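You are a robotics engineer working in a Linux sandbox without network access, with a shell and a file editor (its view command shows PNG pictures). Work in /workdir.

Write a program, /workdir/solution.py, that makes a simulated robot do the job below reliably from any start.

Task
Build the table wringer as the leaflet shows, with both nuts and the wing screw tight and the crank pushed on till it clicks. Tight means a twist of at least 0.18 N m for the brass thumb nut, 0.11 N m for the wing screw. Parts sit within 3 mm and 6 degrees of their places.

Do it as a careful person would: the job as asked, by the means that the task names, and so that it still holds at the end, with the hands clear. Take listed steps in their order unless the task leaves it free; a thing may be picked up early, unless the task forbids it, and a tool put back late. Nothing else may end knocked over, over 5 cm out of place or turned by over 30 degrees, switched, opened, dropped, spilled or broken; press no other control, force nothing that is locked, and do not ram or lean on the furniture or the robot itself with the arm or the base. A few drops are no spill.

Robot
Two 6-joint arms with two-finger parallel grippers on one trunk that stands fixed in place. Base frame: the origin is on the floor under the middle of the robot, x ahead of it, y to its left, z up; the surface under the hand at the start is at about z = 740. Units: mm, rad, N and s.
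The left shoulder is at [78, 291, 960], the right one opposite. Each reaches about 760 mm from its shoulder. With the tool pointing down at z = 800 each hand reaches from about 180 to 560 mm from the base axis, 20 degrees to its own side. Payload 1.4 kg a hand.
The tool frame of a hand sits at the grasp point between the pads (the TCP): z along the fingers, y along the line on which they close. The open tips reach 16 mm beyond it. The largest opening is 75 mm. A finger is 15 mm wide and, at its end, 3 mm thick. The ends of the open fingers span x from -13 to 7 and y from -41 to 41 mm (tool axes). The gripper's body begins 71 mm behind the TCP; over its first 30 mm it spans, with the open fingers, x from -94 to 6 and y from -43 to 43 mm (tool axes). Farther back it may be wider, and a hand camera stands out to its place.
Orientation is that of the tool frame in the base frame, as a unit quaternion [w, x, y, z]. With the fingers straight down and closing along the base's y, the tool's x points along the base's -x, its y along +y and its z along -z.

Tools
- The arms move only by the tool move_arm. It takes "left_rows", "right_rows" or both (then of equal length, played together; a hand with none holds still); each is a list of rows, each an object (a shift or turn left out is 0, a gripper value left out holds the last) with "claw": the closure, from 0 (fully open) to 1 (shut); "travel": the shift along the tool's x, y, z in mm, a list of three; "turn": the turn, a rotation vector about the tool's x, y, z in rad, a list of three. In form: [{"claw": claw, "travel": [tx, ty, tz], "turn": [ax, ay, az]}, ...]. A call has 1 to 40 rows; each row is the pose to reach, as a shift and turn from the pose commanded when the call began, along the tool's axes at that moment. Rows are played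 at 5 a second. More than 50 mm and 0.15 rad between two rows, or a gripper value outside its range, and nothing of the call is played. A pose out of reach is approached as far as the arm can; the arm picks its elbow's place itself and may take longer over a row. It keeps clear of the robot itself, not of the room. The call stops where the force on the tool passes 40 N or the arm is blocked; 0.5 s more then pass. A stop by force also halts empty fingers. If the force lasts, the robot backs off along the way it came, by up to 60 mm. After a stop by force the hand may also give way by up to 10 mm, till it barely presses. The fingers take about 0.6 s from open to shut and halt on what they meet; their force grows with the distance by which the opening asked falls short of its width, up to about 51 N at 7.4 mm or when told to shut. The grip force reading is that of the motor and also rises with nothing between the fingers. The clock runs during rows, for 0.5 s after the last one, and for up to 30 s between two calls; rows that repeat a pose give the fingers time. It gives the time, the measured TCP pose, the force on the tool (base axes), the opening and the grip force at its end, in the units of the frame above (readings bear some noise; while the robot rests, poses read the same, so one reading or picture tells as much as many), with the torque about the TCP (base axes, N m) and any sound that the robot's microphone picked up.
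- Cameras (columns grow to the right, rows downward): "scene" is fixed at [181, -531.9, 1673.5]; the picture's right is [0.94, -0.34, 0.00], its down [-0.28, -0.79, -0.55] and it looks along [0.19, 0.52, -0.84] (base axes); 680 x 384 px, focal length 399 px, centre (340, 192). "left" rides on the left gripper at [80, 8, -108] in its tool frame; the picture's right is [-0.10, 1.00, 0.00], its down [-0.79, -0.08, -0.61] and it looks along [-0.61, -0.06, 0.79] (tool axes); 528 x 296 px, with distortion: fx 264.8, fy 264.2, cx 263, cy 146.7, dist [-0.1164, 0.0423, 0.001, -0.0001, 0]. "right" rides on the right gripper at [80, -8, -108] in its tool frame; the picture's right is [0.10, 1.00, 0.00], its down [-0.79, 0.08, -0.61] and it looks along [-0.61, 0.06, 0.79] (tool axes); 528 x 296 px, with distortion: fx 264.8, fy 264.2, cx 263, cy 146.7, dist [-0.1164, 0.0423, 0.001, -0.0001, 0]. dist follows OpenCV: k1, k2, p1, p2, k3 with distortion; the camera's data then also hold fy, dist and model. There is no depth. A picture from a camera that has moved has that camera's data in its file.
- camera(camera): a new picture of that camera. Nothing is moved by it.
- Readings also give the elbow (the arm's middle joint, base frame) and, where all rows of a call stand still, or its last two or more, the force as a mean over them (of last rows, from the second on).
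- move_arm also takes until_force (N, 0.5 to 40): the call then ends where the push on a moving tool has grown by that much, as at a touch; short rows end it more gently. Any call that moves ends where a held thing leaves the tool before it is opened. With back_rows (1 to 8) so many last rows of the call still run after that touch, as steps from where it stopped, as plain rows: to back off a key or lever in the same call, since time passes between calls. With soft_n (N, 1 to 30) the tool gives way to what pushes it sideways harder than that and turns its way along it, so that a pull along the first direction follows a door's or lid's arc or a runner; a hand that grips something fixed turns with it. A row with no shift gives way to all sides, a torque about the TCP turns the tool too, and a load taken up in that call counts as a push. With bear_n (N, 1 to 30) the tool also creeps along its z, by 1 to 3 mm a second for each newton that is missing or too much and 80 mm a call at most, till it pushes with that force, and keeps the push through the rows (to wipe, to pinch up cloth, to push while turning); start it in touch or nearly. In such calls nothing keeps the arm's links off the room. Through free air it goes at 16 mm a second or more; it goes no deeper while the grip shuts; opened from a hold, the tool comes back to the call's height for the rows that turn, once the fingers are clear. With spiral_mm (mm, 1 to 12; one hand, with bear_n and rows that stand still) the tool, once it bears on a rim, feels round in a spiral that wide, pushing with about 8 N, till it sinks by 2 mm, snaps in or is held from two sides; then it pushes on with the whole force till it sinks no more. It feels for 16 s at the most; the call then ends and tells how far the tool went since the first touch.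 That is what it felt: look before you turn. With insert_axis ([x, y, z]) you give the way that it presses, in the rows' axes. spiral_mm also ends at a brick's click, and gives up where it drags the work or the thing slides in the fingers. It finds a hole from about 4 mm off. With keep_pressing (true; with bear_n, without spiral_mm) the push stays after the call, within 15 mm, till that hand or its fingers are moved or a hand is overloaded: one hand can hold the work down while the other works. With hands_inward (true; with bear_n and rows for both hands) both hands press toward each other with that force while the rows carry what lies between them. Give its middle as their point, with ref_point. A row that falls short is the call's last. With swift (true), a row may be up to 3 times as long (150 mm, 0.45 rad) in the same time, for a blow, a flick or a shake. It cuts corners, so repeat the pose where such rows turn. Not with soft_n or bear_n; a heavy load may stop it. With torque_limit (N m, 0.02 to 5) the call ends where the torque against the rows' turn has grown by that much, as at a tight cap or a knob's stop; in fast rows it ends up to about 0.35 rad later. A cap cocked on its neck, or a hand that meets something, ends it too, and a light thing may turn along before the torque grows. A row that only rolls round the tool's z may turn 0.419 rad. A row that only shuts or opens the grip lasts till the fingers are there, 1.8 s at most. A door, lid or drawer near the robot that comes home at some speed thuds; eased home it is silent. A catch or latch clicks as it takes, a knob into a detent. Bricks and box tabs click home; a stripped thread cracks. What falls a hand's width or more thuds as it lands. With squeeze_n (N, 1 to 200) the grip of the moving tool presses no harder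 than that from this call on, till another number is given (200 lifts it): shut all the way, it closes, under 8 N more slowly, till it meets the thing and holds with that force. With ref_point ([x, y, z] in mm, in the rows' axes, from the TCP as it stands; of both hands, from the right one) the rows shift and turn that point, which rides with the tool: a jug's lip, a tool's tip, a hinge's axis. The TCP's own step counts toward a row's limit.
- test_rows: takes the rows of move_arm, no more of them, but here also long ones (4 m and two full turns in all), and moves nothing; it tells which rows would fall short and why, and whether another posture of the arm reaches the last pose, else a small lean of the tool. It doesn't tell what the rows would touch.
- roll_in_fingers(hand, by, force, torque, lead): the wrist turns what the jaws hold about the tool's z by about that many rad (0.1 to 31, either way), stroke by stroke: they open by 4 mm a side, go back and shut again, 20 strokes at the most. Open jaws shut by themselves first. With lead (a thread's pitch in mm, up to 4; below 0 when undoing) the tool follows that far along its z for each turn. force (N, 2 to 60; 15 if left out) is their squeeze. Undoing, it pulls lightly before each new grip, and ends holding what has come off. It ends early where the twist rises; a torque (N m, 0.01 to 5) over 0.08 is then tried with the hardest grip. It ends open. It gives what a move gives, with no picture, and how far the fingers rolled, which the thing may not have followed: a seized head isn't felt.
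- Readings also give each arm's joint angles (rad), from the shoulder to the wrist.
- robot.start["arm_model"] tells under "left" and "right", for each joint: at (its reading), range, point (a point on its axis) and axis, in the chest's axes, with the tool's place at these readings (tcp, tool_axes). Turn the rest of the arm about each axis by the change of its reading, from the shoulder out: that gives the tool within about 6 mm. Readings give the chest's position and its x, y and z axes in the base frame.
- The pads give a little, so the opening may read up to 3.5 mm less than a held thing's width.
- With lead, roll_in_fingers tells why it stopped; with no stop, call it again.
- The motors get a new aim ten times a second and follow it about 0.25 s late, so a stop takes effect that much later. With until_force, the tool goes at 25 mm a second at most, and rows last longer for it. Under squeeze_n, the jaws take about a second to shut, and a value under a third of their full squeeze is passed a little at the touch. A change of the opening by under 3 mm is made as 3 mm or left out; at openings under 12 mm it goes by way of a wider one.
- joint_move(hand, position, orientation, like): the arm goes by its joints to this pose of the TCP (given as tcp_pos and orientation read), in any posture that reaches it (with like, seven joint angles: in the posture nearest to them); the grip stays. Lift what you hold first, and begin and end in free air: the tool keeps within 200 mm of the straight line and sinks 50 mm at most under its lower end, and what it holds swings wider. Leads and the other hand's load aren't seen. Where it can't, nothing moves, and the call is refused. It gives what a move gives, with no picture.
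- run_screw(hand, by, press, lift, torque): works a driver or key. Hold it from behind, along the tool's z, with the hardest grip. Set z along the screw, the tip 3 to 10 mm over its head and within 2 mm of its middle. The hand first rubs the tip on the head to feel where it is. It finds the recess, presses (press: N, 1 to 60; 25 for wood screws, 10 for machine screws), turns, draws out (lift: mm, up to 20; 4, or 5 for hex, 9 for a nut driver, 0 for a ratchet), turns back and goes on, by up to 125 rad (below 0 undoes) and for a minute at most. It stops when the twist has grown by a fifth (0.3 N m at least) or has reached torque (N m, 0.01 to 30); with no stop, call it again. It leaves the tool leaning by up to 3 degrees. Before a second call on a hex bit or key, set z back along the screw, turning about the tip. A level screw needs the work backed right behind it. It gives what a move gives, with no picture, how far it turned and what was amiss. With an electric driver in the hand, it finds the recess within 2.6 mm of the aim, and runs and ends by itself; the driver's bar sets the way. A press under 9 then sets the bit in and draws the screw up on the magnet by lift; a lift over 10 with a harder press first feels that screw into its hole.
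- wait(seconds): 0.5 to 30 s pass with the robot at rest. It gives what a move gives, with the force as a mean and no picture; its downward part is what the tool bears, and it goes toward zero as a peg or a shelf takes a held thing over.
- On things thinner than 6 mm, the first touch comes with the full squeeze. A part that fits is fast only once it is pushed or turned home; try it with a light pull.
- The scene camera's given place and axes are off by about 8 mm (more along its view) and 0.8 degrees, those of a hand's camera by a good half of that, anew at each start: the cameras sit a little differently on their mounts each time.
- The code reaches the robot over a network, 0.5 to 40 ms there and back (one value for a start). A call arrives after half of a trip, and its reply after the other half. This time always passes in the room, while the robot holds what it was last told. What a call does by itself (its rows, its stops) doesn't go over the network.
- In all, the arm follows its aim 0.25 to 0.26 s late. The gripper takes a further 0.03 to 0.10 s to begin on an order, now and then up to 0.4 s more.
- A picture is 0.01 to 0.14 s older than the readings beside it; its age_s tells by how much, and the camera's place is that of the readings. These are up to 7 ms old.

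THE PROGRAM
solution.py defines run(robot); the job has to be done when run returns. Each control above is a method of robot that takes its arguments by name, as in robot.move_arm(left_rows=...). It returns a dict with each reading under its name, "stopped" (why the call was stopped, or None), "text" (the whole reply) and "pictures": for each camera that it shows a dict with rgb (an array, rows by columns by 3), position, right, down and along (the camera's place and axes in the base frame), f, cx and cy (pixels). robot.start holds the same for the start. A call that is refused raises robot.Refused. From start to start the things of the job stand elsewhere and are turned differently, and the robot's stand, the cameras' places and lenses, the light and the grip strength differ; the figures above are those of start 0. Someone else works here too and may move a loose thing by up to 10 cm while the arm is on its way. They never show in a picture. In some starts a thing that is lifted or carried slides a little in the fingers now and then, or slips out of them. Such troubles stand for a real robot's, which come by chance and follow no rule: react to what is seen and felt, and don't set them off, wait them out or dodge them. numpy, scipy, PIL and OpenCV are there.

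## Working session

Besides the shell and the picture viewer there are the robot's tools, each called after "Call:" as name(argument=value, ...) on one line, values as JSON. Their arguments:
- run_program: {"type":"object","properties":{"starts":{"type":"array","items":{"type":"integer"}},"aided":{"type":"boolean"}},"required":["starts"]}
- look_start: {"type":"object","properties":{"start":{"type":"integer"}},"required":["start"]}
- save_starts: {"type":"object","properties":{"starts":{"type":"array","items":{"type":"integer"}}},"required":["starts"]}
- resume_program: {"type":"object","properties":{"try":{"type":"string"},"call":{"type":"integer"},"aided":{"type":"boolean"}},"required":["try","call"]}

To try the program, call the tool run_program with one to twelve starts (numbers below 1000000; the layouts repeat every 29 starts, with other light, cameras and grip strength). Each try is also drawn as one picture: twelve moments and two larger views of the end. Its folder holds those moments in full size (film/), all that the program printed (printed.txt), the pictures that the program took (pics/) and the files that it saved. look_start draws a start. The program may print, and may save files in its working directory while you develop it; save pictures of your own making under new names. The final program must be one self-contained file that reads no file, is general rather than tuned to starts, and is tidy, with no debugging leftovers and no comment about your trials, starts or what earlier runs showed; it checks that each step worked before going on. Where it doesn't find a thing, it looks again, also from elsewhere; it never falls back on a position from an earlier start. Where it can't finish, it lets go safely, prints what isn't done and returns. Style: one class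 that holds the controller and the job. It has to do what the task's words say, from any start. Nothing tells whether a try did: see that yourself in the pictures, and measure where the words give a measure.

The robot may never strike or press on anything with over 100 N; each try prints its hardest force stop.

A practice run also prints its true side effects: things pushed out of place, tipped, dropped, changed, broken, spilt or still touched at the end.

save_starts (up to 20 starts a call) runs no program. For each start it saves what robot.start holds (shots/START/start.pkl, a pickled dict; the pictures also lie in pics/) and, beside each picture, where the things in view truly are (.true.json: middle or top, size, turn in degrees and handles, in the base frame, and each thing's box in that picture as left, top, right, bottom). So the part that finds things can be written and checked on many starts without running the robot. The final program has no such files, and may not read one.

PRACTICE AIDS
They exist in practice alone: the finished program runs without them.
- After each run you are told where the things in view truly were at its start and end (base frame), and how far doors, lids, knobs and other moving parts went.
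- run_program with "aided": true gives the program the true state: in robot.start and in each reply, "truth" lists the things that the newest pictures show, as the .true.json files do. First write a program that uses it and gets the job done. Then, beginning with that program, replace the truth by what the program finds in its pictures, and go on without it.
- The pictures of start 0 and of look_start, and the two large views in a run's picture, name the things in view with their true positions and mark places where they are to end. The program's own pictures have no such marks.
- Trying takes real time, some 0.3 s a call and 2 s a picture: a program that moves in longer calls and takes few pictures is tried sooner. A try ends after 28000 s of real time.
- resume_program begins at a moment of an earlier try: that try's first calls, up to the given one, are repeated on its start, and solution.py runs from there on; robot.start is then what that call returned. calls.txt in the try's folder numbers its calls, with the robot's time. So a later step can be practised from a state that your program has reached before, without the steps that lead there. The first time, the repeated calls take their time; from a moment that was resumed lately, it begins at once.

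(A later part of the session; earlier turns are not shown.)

```bash
cd /workdir/dev && export OMP_NUM_THREADS=1 && cat > an3.py <<'E'
import pickle,numpy as np
D=dict(pickle.load(open('../tmp/fmap3.pkl','rb')))
def code(o):
    if 'arcS' not in o: return '  .  '
    c=''
    for k,ch in(('bearing0','b'),('bearing1','b'),('block0','k'),('block1','k'),('screw0','s'),('board0','o'),('board1','O'),('guide0','g'),('guide1','g'),('crank0','c')):
        if o[k].min()>4.5 and ch not in c: c+=ch
    if min(o['arc0'].max(),o['arc1'].max())<90: c+='n'
    if o['arcS'].max()<90: c+='S'
    if c: return f'{c[:4]:^5}'
    f=('R' if max(o['board0'][1],o['board1'][1])<4.5 else 'L' if max(o['board0'][0],o['board1'][0])<4.5 else 'X')+('+' if o['screw45'].min()<4.5 else '-')
    return f"[{f}{min(9,int(max(v.min() for k,v in o.items() if k[:3]!='arc' and k!='screw45')))}]"
for base in (0,180):
  for x in (350,380,410):
    print('x',x,'     ',*[f'{y:^5}' for y in range(-240,281,40)])
    for yaw in range(-75,76,15):
        print(f'yaw {yaw+base:4d} ',*[code(D[(x,y,yaw+base)]) for y in range(-240,281,40)])
E
python3 an3.py
```

```text
x 350       -240  -200  -160  -120   -80   -40    0    40    80    120   160   200   240   280 
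yaw  -75    o   [L+2] [L+2] [L+2] [L+2] [L+3] [L+2] [L+2] [L+2] [L+2] [L+2]   .   [L+2] [L+2]
yaw  -60  [R+2] [X+2] [L+2] [L+2]   .     .     .     .   [L+1] [L+2] [L+2] [L+2] [L+2] [L+2]
yaw  -45  [R+2] [R+3]   .     .     .     .     .     .     .   [L+2] [L+1] [L+1] [L+2] [L+2]
yaw  -30  [R+2] [R+2]   .     .     .     .     .     .     .     .     .   [L+2] [L+1] [L+1]
yaw  -15  [R+1] [R+2] [R+2] [R+2]   .   [L+2] [L+2] [L+1] [L+1] [L+1] [L+2]   .     k   [L+2]
yaw    0  [R+2] [R+1] [R+1] [R+2] [R+2] [R+2] [R+2] [L+2] [L+1] [L+1] [L+1] [L+1] [L+1] [L+2]
yaw   15    k     .   [R+2] [R+2] [R+2] [R+2] [R+2] [R+2] [L+2] [L+2] [L+1] [L+1] [L+1] [L+1]
yaw   30  [R+1] [R+2] [R+2] [R+2] [R+2] [R+2] [R+2] [R+2] [R+2] [R+2] [L+2] [L+2] [L+1] [L+1]
yaw   45  [R+1] [R+1] [R+1] [R+2] [R+2] [R+2] [R+2] [R+2] [R+2] [R+2] [X+2] [L+2] [L+2] [L+1]
yaw   60  [R+1] [R+1] [R+1] [R+1] [R+1] [R+2] [R+2] [R+2] [R+2] [R+3] [R+2] [X+2] [L+2] [L+2]
yaw   75  [R+2] [R+2] [R+2] [R+1] [R+1] [R+2] [R+2]   c     c     c     c     c    Oc     O  
x 380       -240  -200  -160  -120   -80   -40    0    40    80    120   160   200   240   280 
yaw  -75    o     o   [L+2] [L+3]   .     .   [L+2] [L+2] [L+2] [L+2]   .     .     .     .  
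yaw  -60    .     .     .     .     .     .     .     .   [L+2] [L+2] [L+2] [L+2] [L+2]   .  
yaw  -45    .     .     .     .     .     .     .     .     .     .   [L+1] [L+1] [L+2] [L+2]
yaw  -30  [R+2] [R+2]   .     .     .     .     .     .     .     .     .   [L+2] [L+1] [L+1]
yaw  -15  [R+1] [R+2] [R+2] [R+2]   .     .     .     .     .     .     .     .     .   [L+2]
yaw    0    k   [R+2] [R+1] [R+2] [R+2] [R+2] [R+2] [L+2] [L+2] [L+1] [L+1] [L+1]   k     .  
yaw   15    .     .     .   [R+2] [R+2] [R+2] [R+2] [R+2] [L+2] [L+2] [L+1] [L+1] [L+1] [L+1]
yaw   30  [R+1] [R+2] [R+2] [R+2] [R+2] [R+2] [R+2] [R+2] [R+2] [R+2] [L+2] [L+2] [L+1] [L+1]
yaw   45  [R+1] [R+1] [R+1] [R+2] [R+2] [R+2] [R+2] [R+2] [R+2] [R+3] [R+2] [L+2] [L+2] [L+2]
yaw   60  [R+2] [R+1] [R+1] [R+1] [R+1] [R+2] [R+2] [R+2] [R+2] [R+3] [R+2] [R+2] [R+2] [L+2]
yaw   75  [R+2] [R+2] [R+2] [R+2] [R+2] [R+2] [R+2] [R+2]   c     c     c     O     O     O  
x 410       -240  -200  -160  -120   -80   -40    0    40    80    120   160   200   240   280 
yaw  -75    .     .     .     .     .     .     .   [L+2] [L+2]   .     .     .     .     .  
yaw  -60    .     .     .     .     .     .     .     .   [L+2] [L+2] [L+2] [L+2]   .     .  
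yaw  -45    .     .     .     .     .     .     .     .     .     .   [L+2] [L+2] [L+2] [L+2]
yaw  -30  [R+2] [R+2]   .     .     .     .     .     .     .     .     .     .   [L+2] [L+1]
yaw  -15  [R+1] [R+2] [R+2] [R+2]   .     .     .     .     .     .     .     .     .     .  
yaw    0    .     .   [R+2] [R+2] [R+2] [R+2]   n     n   [L+2] [L+2] [L+2]   .     .     .  
yaw   15    .     .     .     .   [R+2]   n     n   [R+2] [L+2] [L+2] [L+2] [L+1] [L+1] [L+1]
yaw   30  [R+1]   .   [R+2] [R+2] [R+2]   n   [R+2] [R+2] [R+2] [R+2] [L+2] [L+2] [L+1] [L+1]
yaw   45  [R+1] [R+1] [R+1] [R+2] [R+2] [R+2] [R+2] [R+2]   .     .   [R+2] [R+2] [L+2] [L+2]
yaw   60  [R+2] [R+2] [R+2] [R+2] [R+2] [R+2] [R+2] [R+2] [R+2] [R+3]   .   [R+3] [R+2]   O  
yaw   75    O     O   [R+2] [R+2] [R+2] [R+3]   .   [R+3] [R+2]   O     O     O     .     O  
x 350       -240  -200  -160  -120   -80   -40    0    40    80    120   160   200   240   280 
yaw  105   Oc     c     c     c     c     c     c     c     c     c     c     .     c     c  
yaw  120    c     c     c   [L+2]   .     .     .     .     c     c     c     c     c     c  
yaw  135  [R+2] [R+3]   .     .     .     .     .     .     .   [L+3] [L+2]   c     c     c  
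yaw  150  [R+2] [R+2]   .     .     .     .     .     .     .     .     .   [L+2] [L+2] [L+2]
yaw  165    c     c     c     c     .     c     c     c     c     c     c     .    kc     c  
yaw  180    c     c     c     c     c     c     c     c     c     c     c     c     c     c  
yaw  195    k     .   [R+2] [R+2] [R+2] [R+2]   c     c     c     c     c     c     c     c  
yaw  210  [R+1] [R+2] [R+2] [R+2] [R+2] [R+2] [R+2] [R+2] [R+2] [R+2] [L+2] [L+2] [L+2] [L+1]
yaw  225  [R+1] [R+1] [R+2] [R+2] [R+2] [R+2] [R+2] [R+2] [R+2] [R+2] [X+2] [L+2] [L+2] [L+2]
yaw  240  [R+2] [R+2] [R+1] [R+1] [R+2] [R+2] [R+2] [R+2] [R+2] [R+3] [R+2] [X+2] [L+2] [L+2]
yaw  255  [R+2] [R+2] [R+2] [R+2] [R+2] [R+2] [R+2] [R+2] [R+2] [R+2] [R+2] [R+2]  oc    oc  
x 380       -240  -200  -160  -120   -80   -40    0    40    80    120   160   200   240   280 
yaw  105    O     O   [L+2] [L+3]   .     .   [L+3]   c     c     c     .     .     .     .  
yaw  120    .     .     .     .     .     .     .     .     c     c     c     c     c     .  
yaw  135    .     .     .     .     .     .     .     .     .     .     c     c     c     c  
yaw  150  [R+2] [R+2]   .     .     .     .     .     .     .     .     .   [L+3] [L+2]   c  
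yaw  165  [R+2] [R+2] [R+2]   c     .     .     .     .     .     .     .     .     .   [L+2]
yaw  180    k   [R+2] [R+2] [R+2]   c     c     c     c     c     c     c     c    kc     .  
yaw  195    .     .     .   [R+2] [R+2] [R+2] [R+2] [R+2] [L+2] [L+2] [L+2] [L+1] [L+1] [L+2]
yaw  210  [R+2] [R+2] [R+2] [R+2] [R+2] [R+2] [R+2] [R+2] [R+2] [R+2] [L+2] [L+2] [L+2] [L+1]
yaw  225  [R+1] [R+1] [R+2] [R+2] [R+2] [R+2] [R+2] [R+2] [R+2] [R+2] [R+2] [L+2] [L+2] [L+2]
yaw  240  [R+2] [R+2] [R+1] [R+2] [R+2] [R+2] [R+2] [R+2] [R+2] [R+2] [R+2] [R+2] [R+2]   c  
yaw  255  [R+2] [R+2] [R+2] [R+2] [R+2] [R+2] [R+2] [R+2] [R+2] [R+2] [R+2]   o     o    oc  
x 410       -240  -200  -160  -120   -80   -40    0    40    80    120   160   200   240   280 
yaw  105    .     .     .     .     .     .     .   [L+2] [L+3]   .     .     .     .     .  
yaw  120    .     .     .     .     .     .     .     .   [L+2] [L+2]   c     c     .     .  
yaw  135    .     .     .     .     .     .     .     .     .     .     c     c     c     c  
yaw  150  [R+2] [R+3]   .     .     .     .     .     .     .     .     .     .     c     c  
yaw  165  [R+2] [R+2] [R+2] [R+2]   .     .     .     .     .     .     .     .     .     .  
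yaw  180    .     .   [R+2] [R+2] [R+2] [R+2]   n     n   [L+2] [L+2] [L+2]   .     .     .  
yaw  195    .     .     .     .   [R+2]   n     n   [R+2] [L+2] [L+2] [L+2] [L+1] [L+2] [L+2]
yaw  210  [R+2]   .   [R+2] [R+2] [R+2]   n   [R+2] [R+2] [R+2] [R+2] [L+2] [L+2] [L+2] [L+1]
yaw  225  [R+1] [R+2] [R+2] [R+2] [R+2] [R+2] [R+2] [R+2]   .     .   [R+2] [R+2] [L+2] [L+2]
yaw  240  [R+2] [R+2] [R+2] [R+2] [R+2] [R+2] [R+2] [R+2] [R+2] [R+2]   .   [R+3]   c    oc  
yaw  255    o     o   [R+2] [R+2] [R+2] [R+3]   .   [R+2] [R+2]   o     o     o     .     o  
```

```bash
cd /workdir && ls shots | head -50 | tr '\n' ' '; ls shots/0 shots/0/pics; python3 - <<'E'
import json,glob
for s in range(29):
    f=glob.glob(f'/workdir/shots/{s}/**/*scene*.true.json',recursive=True)
    if not f: continue
    d=json.load(open(f[0]))
    L=d if isinstance(d,list) else d.get('things',d)
    if s==0: print(str(L)[:900])
    break
E
```

```text
0 1 10 11 12 13 14 15 16 17 18 19 2 20 21 22 23 24 25 26 27 28 3 4 5 6 7 8 9 shots/0:
pics
start.pkl

shots/0/pics:
000_left.json
000_left.png
000_left.true.json
000_right.json
000_right.png
000_right.true.json
000_scene.json
000_scene.png
000_scene.true.json
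[{'name': 'wringer frame', 'centre': [526.0, 91.0, 849.0], 'size': [242.0, 140.0, 218.0], 'yaw': 67.0, 'tilt': 0, 'foot_top_z': [740.0, 958.0], 'box': [354, 87, 404, 204]}, {'name': 'drip pan', 'centre': [339.0, 459.0, 750.0], 'size': [178.0, 100.0, 20.0], 'yaw': -113.0, 'tilt': 0, 'foot_top_z': [740.0, 760.0], 'box': [263, 79, 297, 121]}, {'name': 'bronze bearing', 'centre': [317.0, 242.0, 751.0], 'size': [25.0, 28.0, 22.0], 'yaw': -118.0, 'tilt': 0, 'foot_top_z': [740.0, 762.0]}, {'name': 'pressure block', 'centre': [446.0, -363.0, 753.0], 'size': [25.0, 28.0, 26.0], 'yaw': 83.0, 'tilt': 0, 'foot_top_z': [740.0, 766.0], 'box': [415, 316, 432, 332]}, {'name': 'bronze bearing', 'centre': [497.0, 273.0, 751.0], 'size': [25.0, 28.0, 22.0], 'yaw': -80.0, 'tilt': 0, 'foot_top_z': [740.0, 762.0]}, {'name': 'pressure block', 'centre': [262.0, -145.0, 753.0], 'size': [25.0, 28.0, 26.0], 'yaw': 
```

```bash
cd /workdir && python3 - <<'E'
import json,glob
for s in range(29):
    T={}
    for f in glob.glob(f'/workdir/shots/{s}/pics/*.true.json'):
        for t in json.load(open(f)): T.setdefault(t['name'],t)
    if s==0: print(list(T))
    g=lambda k:next((f"({t['centre'][0]:.0f},{t['centre'][1]:.0f},{t['yaw']:.0f})" for n,t in T.items() if k in n),'-')
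    print(s,'frame',g('frame'),'cradle',g('cradle'),'holder',g('hold'),'leaf',g('leaflet'))
E
```

```text
Traceback (most recent call last):
  File "<stdin>", line 5, in <module>
TypeError: string indices must be integers, not 'str'
```

```bash
cd /workdir && python3 - <<'E'
import json,glob
for s in range(29):
    T={}
    for f in glob.glob(f'/workdir/shots/{s}/pics/*.true.json'):
        d=json.load(open(f)); L=d if isinstance(d,list) else d.get('things')
        for t in L: T.setdefault(t['name'],t)
    if s==0: print(list(T), list(d) if isinstance(d,dict) else '')
    g=lambda k:next((f"({t['centre'][0]:.0f},{t['centre'][1]:.0f},{t['yaw']:.0f})" for n,t in T.items() if k in n),'-')
    print(s,'frame',g('frame'),'cradle',g('cradle'),'holder',g('hold'),'leaf',g('leaflet'))
E
```

```text
['wringer frame', 'drip pan', 'bronze bearing', 'pressure block', 'wooden roller', 'top roller', 'leaf spring', 'top beam', 'steel collar', 'feed board', 'cloth guide'] ['time_s', 'things']
0 frame (526,91,67) cradle - holder - leaf -
1 frame (414,-19,-81) cradle - holder - leaf -
2 frame (517,167,163) cradle - holder - leaf -
3 frame (526,74,171) cradle - holder - leaf -
4 frame (571,16,-105) cradle - holder - leaf -
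5 frame (497,169,92) cradle - holder - leaf -
6 frame (402,94,91) cradle - holder - leaf -
7 frame (465,65,-68) cradle - holder - leaf -
8 frame (570,263,98) cradle - holder - leaf -
9 frame (516,275,175) cradle - holder - leaf -
10 frame (435,138,-89) cradle - holder - leaf -
11 frame (574,25,84) cradle - holder - leaf -
12 frame (573,-86,-97) cradle - holder - leaf -
13 frame (617,158,76) cradle - holder - leaf -
14 frame (464,67,-90) cradle - holder - leaf -
15 frame (516,183,-22) cradle - holder - leaf -
16 frame (538,175,103) cradle - holder - leaf -
17 frame (568,230,156) cradle - holder - leaf -
18 frame (473,93,146) cradle - holder - leaf -
19 frame (506,104,111) cradle - holder - leaf -
20 frame (542,-82,85) cradle - holder - leaf -
21 frame (419,57,-91) cradle - holder - leaf -
22 frame (520,52,-91) cradle - holder - leaf -
23 frame (489,284,-77) cradle - holder - leaf -
24 frame (564,81,84) cradle - holder - leaf -
25 frame (465,2,87) cradle - holder - leaf -
26 frame (475,155,-90) cradle - holder - leaf -
27 frame (475,11,-94) cradle - holder - leaf -
28 frame (532,84,-95) cradle - holder - leaf -
```

```bash
cd /workdir && grep -n -A14 "SWING" runs/024_start58/log.txt | cut -c1-230 | head -60; tail -22 runs/024_start58/log.txt | cut -c1-200
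```

```text
38:93 136s SWING 1 10 left 15 [100.   22.2 165.4] [107.3 107.3 -33.8]
39-96 141s   meas 96 frame share 0.85 n 330 sur 7  [-2.8 -0.1  2. ] [-0.1  0.  -0.2]
40-97 142s     mv [ 0.7  0.9 -3.4] [-0.3  0.5 -0.7] dz 2.3 F [-0.9, 0.1, 3.0] [0.03, 0.12, 0.07] 39.8
41-98 144s     mv [-1.8  1.2 -2.5] [-0.2 -0.1 -0.4] dz 3.0 F [-0.4, 0.5, 3.6] [0.05, 0.1, 0.08] 39.8
42-99 145s   appr calls 2 miss [0.  0.9 1. ] F [-1.0, 0.6, 3.3]
43-101 148s     mv [23.4  1.5  8. ] [-1.1  4.2 -2.8] dz -20.5 F [-7.4, -1.7, -25.2] [0.26, -0.57, 0.63] 16.2
44-102 151s     mv [25.6  1.7  8.3] [-1.2  5.4 -3.3] dz -22.1 F [19.0, -3.7, -20.2] [0.19, 0.03, 0.7] 16.1
45-103 153s     mv [ 13.    1.6 -10.1] [-1.4  3.8 -3.4] dz 0.1 F [-5.1, 1.0, 16.7] [0.29, 0.36, 0.77] 16.1
46-106 159s     mv [-1.6  0.9  2.3] [-0.2 -0.7 -0.3] dz -1.0 F [-1.7, 0.1, -3.7] [0.02, -0.1, 0.08] 39.1
47-107 159s   meas 107 frame share 0.92 n 381 sur 6  [  0.6 -11.6   1.4] [ 0.  -0.   0.8]
48-107 159s   frame [500.  138.8] 83 miss [ 4.4 10.8  0. ] [0.  0.  4.4]
49-107 159s CK swing cpu 7
50-107 159s walks 1 (3.4, [(-1, -50)], [], array([393., 151.]), 33)
51:107 159s SWING -1 -50 left 15 [-100.    22.2  165.4] [107.3 107.3 -33.8]
52-109 164s   meas 109 frame share 0.83 n 233 sur 1  [-0.6  1.1  0.7] [-0.   0.1  0. ]
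53-110 165s     mv [ 0.3  0.8 -2. ] [0.2 0.4 0.7] dz 1.4 F [-0.8, 0.1, 2.4] [0.04, 0.11, -0.07] 39.1
54-111 167s     mv [-1.3 -1.1 -1.5] [0.5 0.  0.4] dz 2.0 F [-0.1, 0.2, 3.6] [0.06, 0.09, -0.12] 39.1
55-111 167s   appr calls 1 miss [-0. -1.  2.] F [-0.1, 0.2, 3.6]
56-113 170s     mv [21.7  0.6  9.1] [1.  4.1 1.9] dz -20.2 F [-4.8, 6.8, -26.9] [-0.68, -0.19, -0.47] 16.2
57-114 174s     mv [23.4 -2.2  5.4] [ 0.1  5.2 -0. ] dz -18.5 F [12.7, -8.7, -21.5] [-0.34, 0.23, -0.42] 16.0
58-115 176s   > move_arm stopped in row 9 (left hand): the force on the tool passed its limit at 46 N (the readings are from after the stop); the commanded pose is now the measured one | left joints allow a turn about the tool's z
59-115 176s     mv [0. 0. 0.] [0. 0. 0.] dz 0.0 F [-9.8, 5.6, 11.2] [-0.11, -0.72, 0.13] 16.0
60-118 182s     mv [0.8 1.4 5.2] [ 0.   0.1 -0.2] dz -4.8 F [0.2, 0.0, -4.3] [-0.02, -0.12, 0.0] 38.9
61-119 182s   meas 119 frame share 0.86 n 265 sur 3  [  2.  -10.4   1.3] [-0.1 -0.   0.1]
62-119 182s   frame [378.1 161.9] 32 miss [-6.5 17.3  0. ] [ 0.  0. -1.]
63-119 182s CK swing cpu 9
64-119 182s PLAN wooden roller left cost 2.6 tilt 0 lean 0 at [ 0.  0. -5.] [485.5 461.6 770. ] -> [470.7 600.  770. ] cpu 0.2
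65-123 193s   meas 123 wooden roller share 0.33 n 51 sur 4 BAD [ 0.3 -3.2 -0.7] [-0.1 -0.1  0.1]
  File "solution.py", line 2060, in run
    try: script(s)
         ~~~~~~^^^
  File "solution.py", line 2065, in script
    s.verb=1; s.place_frame(); s.verb=0; s.ck('placed')
              ~~~~~~~~~~~~~^^
  File "solution.py", line 1899, in place_frame
    self.persist(self.clear_away, thing, walk)
    ~~~~~~~~~~~~^^^^^^^^^^^^^^^^^^^^^^^^^^^^^^
  File "solution.py", line 1975, in persist
    return action(*arguments)
  File "solution.py", line 1884, in clear_away
    self.set_down(thing, self.bring(thing, place))
                         ~~~~~~~~~~^^^^^^^^^^^^^^
  File "solution.py", line 1914, in bring
    self.pick(thing, leg)
    ~~~~~~~~~^^^^^^^^^^^^
  File "solution.py", line 1659, in pick
    raise Setback(f"the {thing.kind} is not where it was")
<run_path>.Setback: the wooden roller is not where it was

123 193s CK crash cpu 13
```

```bash
cd /workdir && ls -t dev | head -30 | tr '\n' ' '; grep -l torque_limit dev/*.py; ls runs; cat $(grep -l torque_limit dev/*.py | xargs ls -t | head -2)
```

```text
an3.py s7.py hooks.py fixck.py mosaic.py ideal.py fmap3.py resurvey.py off.py s6.py s5.py s4.py t23.py t24.py s3.py s2.py s1.py t22.py fshow.py fmap2.py clr.py fmap.py det.py col.py t21.py pm2.py rect.py pm.py wire.py top.py 003_start1
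004_start0
005_start21
006_start21
006_start6
007_start21
008_start21
009_start8
010_start8
011_start21
012_start21
013_start21
014_start8
015_start29
015_start31
015_start32
015_start33
015_start37
015_start38
015_start40
015_start41
015_start42
015_start46
015_start49
015_start57
016_start21
016_start6
017_start21
018_start21
019_start21
020_start21
021_start21
022_start21
023_start58
023_start59
023_start60
023_start61
023_start62
023_start63
023_start64
023_start65
023_start66
023_start67
023_start68
023_start69
024_start58cat: dev: Is a directory
cat: tmp: Is a directory
```

```bash
cd /workdir && grep -rl torque_limit --include=*.py . | head; for r in 020 021 022; do echo == $r; ls runs/${r}_start21 | tr '\n' ' '; done; tail -32 runs/021_start21/log.txt | cut -c1-170; tail -25 runs/022_start21/log.txt | cut -c1-170
```

```text
== 020
calls.txt ck0112_nutheld.pkl ck0118_nuton.pkl ck0174_strokes.pkl film film.png log.txt ov pics printed.txt solution.py == 021
calls.txt ck0195_st.pkl ck0217_st.pkl ck0239_st.pkl ck0261_st.pkl ck0283_st.pkl ck0298_strokes.pkl film film.png log.txt ov pics printed.txt solution.py == 022
calls.txt ck0249_st.pkl ck0264_crash.pkl film film.png log.txt ov pics printed.txt solution.py 221 436s stroke 6  0.09 2.2 | 0.08 2.1 | 0.25 2.8 | [-8.4, 1.7, 0.2] [0.03, -0.11, 0.25] 26.9 11.5
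224 440s    back [-1.4 -1.2 -2. ] [1.1 0.  0.6]
228 449s stroke 7  0.12 0.9 | 0.08 2.2 | 0.13 1.7 | [-8.6, 0.8, 0.2] [0.04, -0.07, 0.13] 26.9 7.6
231 454s    back [-1.8 -1.2 -2.8] [1.2 0.2 0.4]
235 462s stroke 8  0.13 0.9 | 0.07 2.4 | 0.2 2.4 | [-8.6, 1.0, 0.1] [0.04, -0.06, 0.2] 26.9 7.2
238 467s    back [-2.  -1.1 -1.8] [ 1.  -0.   0.6]
239 467s   meas 239 frame share 0.93 n 17 sur 0  [-0.2 -0.2  0.1] [-0.  0.  0.]
239 467s HEIGHT 201.5 0.77 [ 0.4  0.1 -0.7] [ 0.1  0.3 -0. ]
239 467s CK st cpu 0
243 475s stroke 9  0.16 2.4 | 0.13 0.8 | 0.15 1.0 | [-7.1, -0.7, 0.0] [0.02, 0.05, 0.15] 26.5 9.0
246 479s    back [-1.1 -1.1 -3. ] [ 1.2 -0.1  0.5]
250 488s stroke 10  0.2 1.1 | 0.08 0.6 | 0.04 2.0 | [-8.6, -0.4, 0.2] [0.02, 0.04, 0.04] 26.9 6.2
253 492s    back [-1.3 -0.7 -3. ] [0.7 0.3 0.3]
257 500s stroke 11  0.22 1.3 | 0.14 2.6 | 0.08 1.3 | [7.3, -2.2, 3.7] [0.04, 0.01, 0.08] 26.9 6.2
260 505s    back [-1.9 -1.8 -2.6] [1.  0.1 0.6]
261 505s   meas 261 frame share 0.93 n 17 sur 0  [-0.1 -0.1  0.1] [-0.  0.  0.]
261 505s HEIGHT 201.5 0.78 [0.4 0.1 0.1] [ 0.1  0.3 -0. ]
261 505s CK st cpu 0
265 513s stroke 12  0.21 1.2 | 0.14 2.4 | 0.07 1.0 | [-7.2, -0.3, 0.1] [0.04, -0.02, 0.07] 26.5 6.9
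268 518s    back [-1.3 -1.1 -2.8] [ 1.2 -0.1  0.4]
272 526s stroke 13  0.24 1.4 | 0.14 2.6 | 0.08 1.5 | [-10.1, 2.1, 0.5] [0.07, 0.0, 0.08] 26.9 8.5
275 530s    back [-1.4 -1.1 -2.9] [0.6 0.2 0.2]
279 538s stroke 14  0.16 1.1 | 0.13 2.5 | 0.07 2.1 | [-8.9, 0.6, -0.4] [-0.02, 0.05, 0.07] 26.9 6.9
282 542s    back [-0.6 -1.9 -3.1] [ 1.  -0.   0.5]
283 542s   meas 283 frame share 0.93 n 17 sur 0  [-0.2 -0.1  0.2] [-0. -0.  0.]
283 542s HEIGHT 201.6 0.77 [0.4 0.1 0.1] [ 0.2  0.2 -0. ]
283 542s CK st cpu 1
287 550s stroke 15  0.28 3.1 | 0.15 2.8 | 0.13 2.3 | [-8.5, 0.9, -0.7] [0.02, 0.01, 0.13] 26.9 12.3
290 554s    back [-1.3 -0.9 -3. ] [ 1.2 -0.1  0.5]
294 562s stroke 16  0.23 3.0 | 0.13 2.6 | 0.09 2.3 | [-8.7, 2.0, 0.4] [0.05, 0.06, 0.09] 26.9 13.2
297 566s    back [-1.2 -1.3 -2.5] [1.3 0.1 0.5]
298 568s CK strokes cpu 1
  File "solution.py", line 1751, in run
    try: script(s)
         ~~~~~~^^^
  File "solution.py", line 1762, in script
    s.play(h,[at(a,z-1)],hold=0); s.log('step',k,round(a/DEG),f"{yaw_of(s.reading(h)@inv(s.order[h]))/DEG:.1f}",s.reply[h+'_torque'][2],s.reply[h+'_force'],s.reply[h+'_to
    ~~~~~~^^^^^^^^^^^^^^^^^^^^^^
  File "solution.py", line 1133, in play
    if self.call("move_arm", **{hand + "_rows": rows}, **options)["stopped"]:
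       ~~~~~~~~~^^^^^^^^^^^^^^^^^^^^^^^^^^^^^^^^^^^^^^^^^^^^^^^^^
  File "solution.py", line 1711, in call
    r=super().call(c,**a); t=r['text']
  File "solution.py", line 1095, in call
    self.reply = getattr(self.robot, control)(**arguments)
                 ~~~~~~~~~~~~~~~~~~~~~~~~~~~~^^^^^^^^^^^^^
  File "solution.py", line 1684, in g
    s.n+=1; r=f(**a); s.truth=r.get('truth') or s.truth; return r
              ~^^^^^
           ~~~~~~~~~~~~^^
Refused: row 1 steps farther than a row can; nothing moved

264 465s CK crash cpu 0
```

```bash
cd /workdir && sed -n '/^def script/,$p' runs/021_start21/solution.py; sed -n '/^def script/,$p' runs/022_start21/solution.py; cut -c1-150 runs/022_start21/log.txt | head -24; grep stroke runs/020_start21/log.txt | cut -c1-140 | head -12; head -30 runs/021_start21/log.txt | grep -v back| cut -c1-140
```

```text
def script(s):
    spot=STEPS[8][1]; th=max(s.all_of('nut'),key=lambda t:t.pose[2,3]); h='left'; a0,a1=145*DEG,-5*DEG; held=th.held; z=th.pose[2,3]-TABLE-201
    def at(a,z): return s.aim(h,s.frame.pose@shift(0,0,z)@spot.pose@spin('z',a)@inv(held))
    for k in range(17):
        o=''
        for a,b in ((a0,a0-.5),(a0-.5,(a0+a1)/2),((a0+a1)/2,a1)):
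            s.play(h,at(np.linspace(a,b,int((a-b)/.14)+2)[1:],z-1),hold=0); o+=f" {s.reply[h+'_torque'][2]} {yaw_of(s.reading(h)@inv(s.order[h]))/DEG:.1f} |"
        s.log('stroke',k,o,s.reply[h+'_force'],s.reply[h+'_torque'],s.width(h),s.reply[h+'_grasp_force'])
        s.set_fingers(h,42,squeeze_n=200)
        s.play(h,at(np.linspace(a1,a0,11)[1:],z),hold=1,swift=True); s.log('   back',dd(inv(s.order[h])@s.reading(h)))
        if k%3==2: height(s,h,th); z=th.pose[2,3]-TABLE-201; s.ck('st')
        else: z=max(z-.5,0)
        s.set_fingers(h,0,squeeze_n=(10 if k<14 else 15 if k<16 else 20))
    s.ck('strokes')
def script(s):
    spot=STEPS[8][1]; th=max(s.all_of('nut'),key=lambda t:t.pose[2,3]); h='left'; a0,a1=145*DEG,-5*DEG; held=th.held; z=th.pose[2,3]-TABLE-201
    def at(a,z): return s.aim(h,s.frame.pose@shift(0,0,z)@spot.pose@spin('z',a)@inv(held))
    for k in range(3):
        s.set_fingers(h,0,squeeze_n=200)
        for a in np.arange(a0,a1,-.1):
            s.play(h,[at(a,z-1)],hold=0); s.log('step',k,round(a/DEG),f"{yaw_of(s.reading(h)@inv(s.order[h]))/DEG:.1f}",s.reply[h+'_torque'][2],s.reply[h+'_force'],s.reply[h+'_torque'],s.width(h),s.reply[h+'_grasp_force'])
        s.set_fingers(h,42,squeeze_n=200)
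        s.play(h,at(np.linspace(a1,a0,11)[1:],z),hold=1,swift=True); height(s,h,th); z=th.pose[2,3]-TABLE-201; s.ck('st')
219 430s step 0 145 -0.4 -0.01 [6.1, -3.0, 7.1] [-0.02, 0.24, -0.01] 26.2 50.2
220 431s step 0 139 1.3 0.1 [6.8, -2.7, 8.7] [0.03, 0.15, 0.1] 25.8 49.1
221 432s step 0 134 1.7 0.08 [4.9, -2.3, 8.0] [-0.14, -0.12, 0.08] 25.8 49.9
222 433s step 0 128 1.1 0.1 [4.0, -2.5, 5.1] [-0.09, -0.22, 0.1] 25.8 50.1
223 433s step 0 122 1.4 0.1 [4.6, -3.9, 7.4] [0.04, 0.05, 0.1] 25.8 49.9
224 434s step 0 116 1.2 0.07 [4.8, -4.2, 8.6] [0.02, -0.14, 0.07] 25.8 49.1
225 435s step 0 111 1.5 0.1 [-1.5, -0.4, 1.8] [0.02, -0.2, 0.1] 25.8 50.0
226 436s step 0 105 1.4 0.09 [5.8, -4.7, 7.1] [0.09, 0.21, 0.09] 25.8 50.1
227 437s step 0 99 1.7 0.12 [4.9, -2.4, 6.9] [-0.19, -0.1, 0.12] 25.8 50.3
228 437s step 0 93 1.7 0.04 [6.0, -3.4, 6.4] [-0.06, 0.13, 0.04] 25.8 50.5
229 438s step 0 88 1.8 0.08 [-8.0, 3.1, -0.5] [-0.14, -0.15, 0.08] 25.8 49.8
230 439s step 0 82 1.8 0.12 [5.6, -3.7, 6.6] [-0.02, 0.19, 0.12] 25.8 49.7
231 440s step 0 76 2.0 0.11 [5.4, -2.8, 7.2] [-0.04, 0.19, 0.11] 25.8 50.4
232 440s step 0 71 1.6 0.1 [4.9, -2.5, 7.9] [-0.03, -0.09, 0.1] 25.8 49.7
233 441s step 0 65 1.2 0.13 [-2.6, 0.5, 2.4] [-0.14, 0.09, 0.13] 25.8 49.9
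234 442s step 0 59 1.8 0.07 [-8.4, 2.8, 0.8] [-0.28, -0.15, 0.07] 25.8 49.7
235 443s step 0 53 1.4 0.12 [-1.3, 0.5, 3.1] [-0.13, 0.14, 0.12] 25.8 49.8
236 444s step 0 48 1.7 0.12 [-7.5, 0.9, -0.2] [-0.24, 0.14, 0.12] 25.8 49.8
237 444s step 0 42 1.7 0.09 [-7.9, 3.5, 0.3] [-0.26, 0.09, 0.09] 25.8 50.5
238 445s step 0 36 1.9 0.1 [-8.0, 2.5, -0.1] [-0.24, 0.19, 0.1] 25.8 50.5
239 446s step 0 30 1.8 0.13 [-8.3, 2.7, -0.3] [-0.27, -0.01, 0.13] 25.8 50.1
240 446s step 0 25 1.8 0.07 [-8.7, 1.0, -0.1] [0.04, 0.27, 0.07] 25.8 50.3
241 447s step 0 19 1.8 0.15 [-7.4, 2.0, 0.1] [-0.13, 0.2, 0.15] 25.8 49.4
242 448s step 0 13 2.1 0.14 [-7.0, 1.6, -0.4] [-0.05, 0.32, 0.14] 25.8 49.8
120 230s stroke 210.0 [-8.6, 0.9, -5.6] [0.09, 0.34, 0.12] 25.8
127 247s stroke 210.6 [-8.1, 2.5, 0.5] [0.02, 0.15, 0.08] 26.5
134 264s stroke 209.1 [-8.1, 2.0, -0.8] [0.06, 0.14, 0.09] 26.5
141 281s stroke 209.2 [-8.6, 1.5, 0.0] [0.06, 0.08, 0.07] 26.5
148 298s stroke 208.8 [-8.6, 1.6, -0.1] [0.02, 0.04, 0.1] 26.5
155 315s stroke 207.8 [-9.9, 1.4, 0.4] [0.02, 0.0, 0.07] 26.5
162 332s stroke 206.8 [-9.2, 1.1, 0.0] [0.08, 0.12, 0.12] 26.5
169 348s stroke 207.6 [-4.6, 0.8, 0.8] [0.05, 0.11, 0.07] 26.5
174 359s CK strokes cpu 3
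177 364s stroke 0  0.09 2.0 | 0.09 2.3 | 0.09 2.2 | [-8.9, 1.4, 0.1] [0.08, 0.12, 0.09] 26.5 10.0
184 376s stroke 1  0.08 1.3 | 0.08 2.2 | 0.1 2.1 | [-8.2, 1.3, -0.1] [0.07, 0.08, 0.1] 26.5 9.9
191 388s stroke 2  0.09 2.1 | 0.11 2.3 | 0.09 2.3 | [-8.9, 1.0, -0.7] [0.02, 0.09, 0.09] 26.5 12.1
195 392s   meas 195 frame share 1.00 n 10 sur 0 BAD [ 0.   0.1 -0. ] [-0. -0. -0.]
195 392s HEIGHT 203.5 0.83 [ 0.5  0.2 -1.9] [ 0.1  0.2 -0. ]
195 392s CK st cpu 0
199 400s stroke 3  0.08 2.2 | 0.13 2.4 | 0.07 2.3 | [-8.7, 2.0, 0.8] [0.01, 0.08, 0.07] 26.5 10.9
206 412s stroke 4  0.09 2.1 | 0.08 2.2 | 0.08 2.2 | [-7.8, 1.9, -0.2] [0.06, 0.12, 0.08] 26.5 10.4
213 424s stroke 5  0.1 1.9 | 0.11 2.5 | 0.09 2.3 | [-0.7, -0.6, 0.2] [0.05, 0.18, 0.09] 26.5 12.3
217 428s   meas 217 frame share 1.00 n 11 sur 0 BAD [0. 0. 0.] [ 0. -0. -0.]
217 428s HEIGHT 202.2 0.75 [ 0.5  0.2 -1.3] [ 0.1  0.3 -0. ]
217 428s CK st cpu 0
221 436s stroke 6  0.09 2.2 | 0.08 2.1 | 0.25 2.8 | [-8.4, 1.7, 0.2] [0.03, -0.11, 0.25] 26.9 11.5
228 449s stroke 7  0.12 0.9 | 0.08 2.2 | 0.13 1.7 | [-8.6, 0.8, 0.2] [0.04, -0.07, 0.13] 26.9 7.6
235 462s stroke 8  0.13 0.9 | 0.07 2.4 | 0.2 2.4 | [-8.6, 1.0, 0.1] [0.04, -0.06, 0.2] 26.9 7.2
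239 467s   meas 239 frame share 0.93 n 17 sur 0  [-0.2 -0.2  0.1] [-0.  0.  0.]
239 467s HEIGHT 201.5 0.77 [ 0.4  0.1 -0.7] [ 0.1  0.3 -0. ]
239 467s CK st cpu 0
243 475s stroke 9  0.16 2.4 | 0.13 0.8 | 0.15 1.0 | [-7.1, -0.7, 0.0] [0.02, 0.05, 0.15] 26.5 9.0
250 488s stroke 10  0.2 1.1 | 0.08 0.6 | 0.04 2.0 | [-8.6, -0.4, 0.2] [0.02, 0.04, 0.04] 26.9 6.2
```

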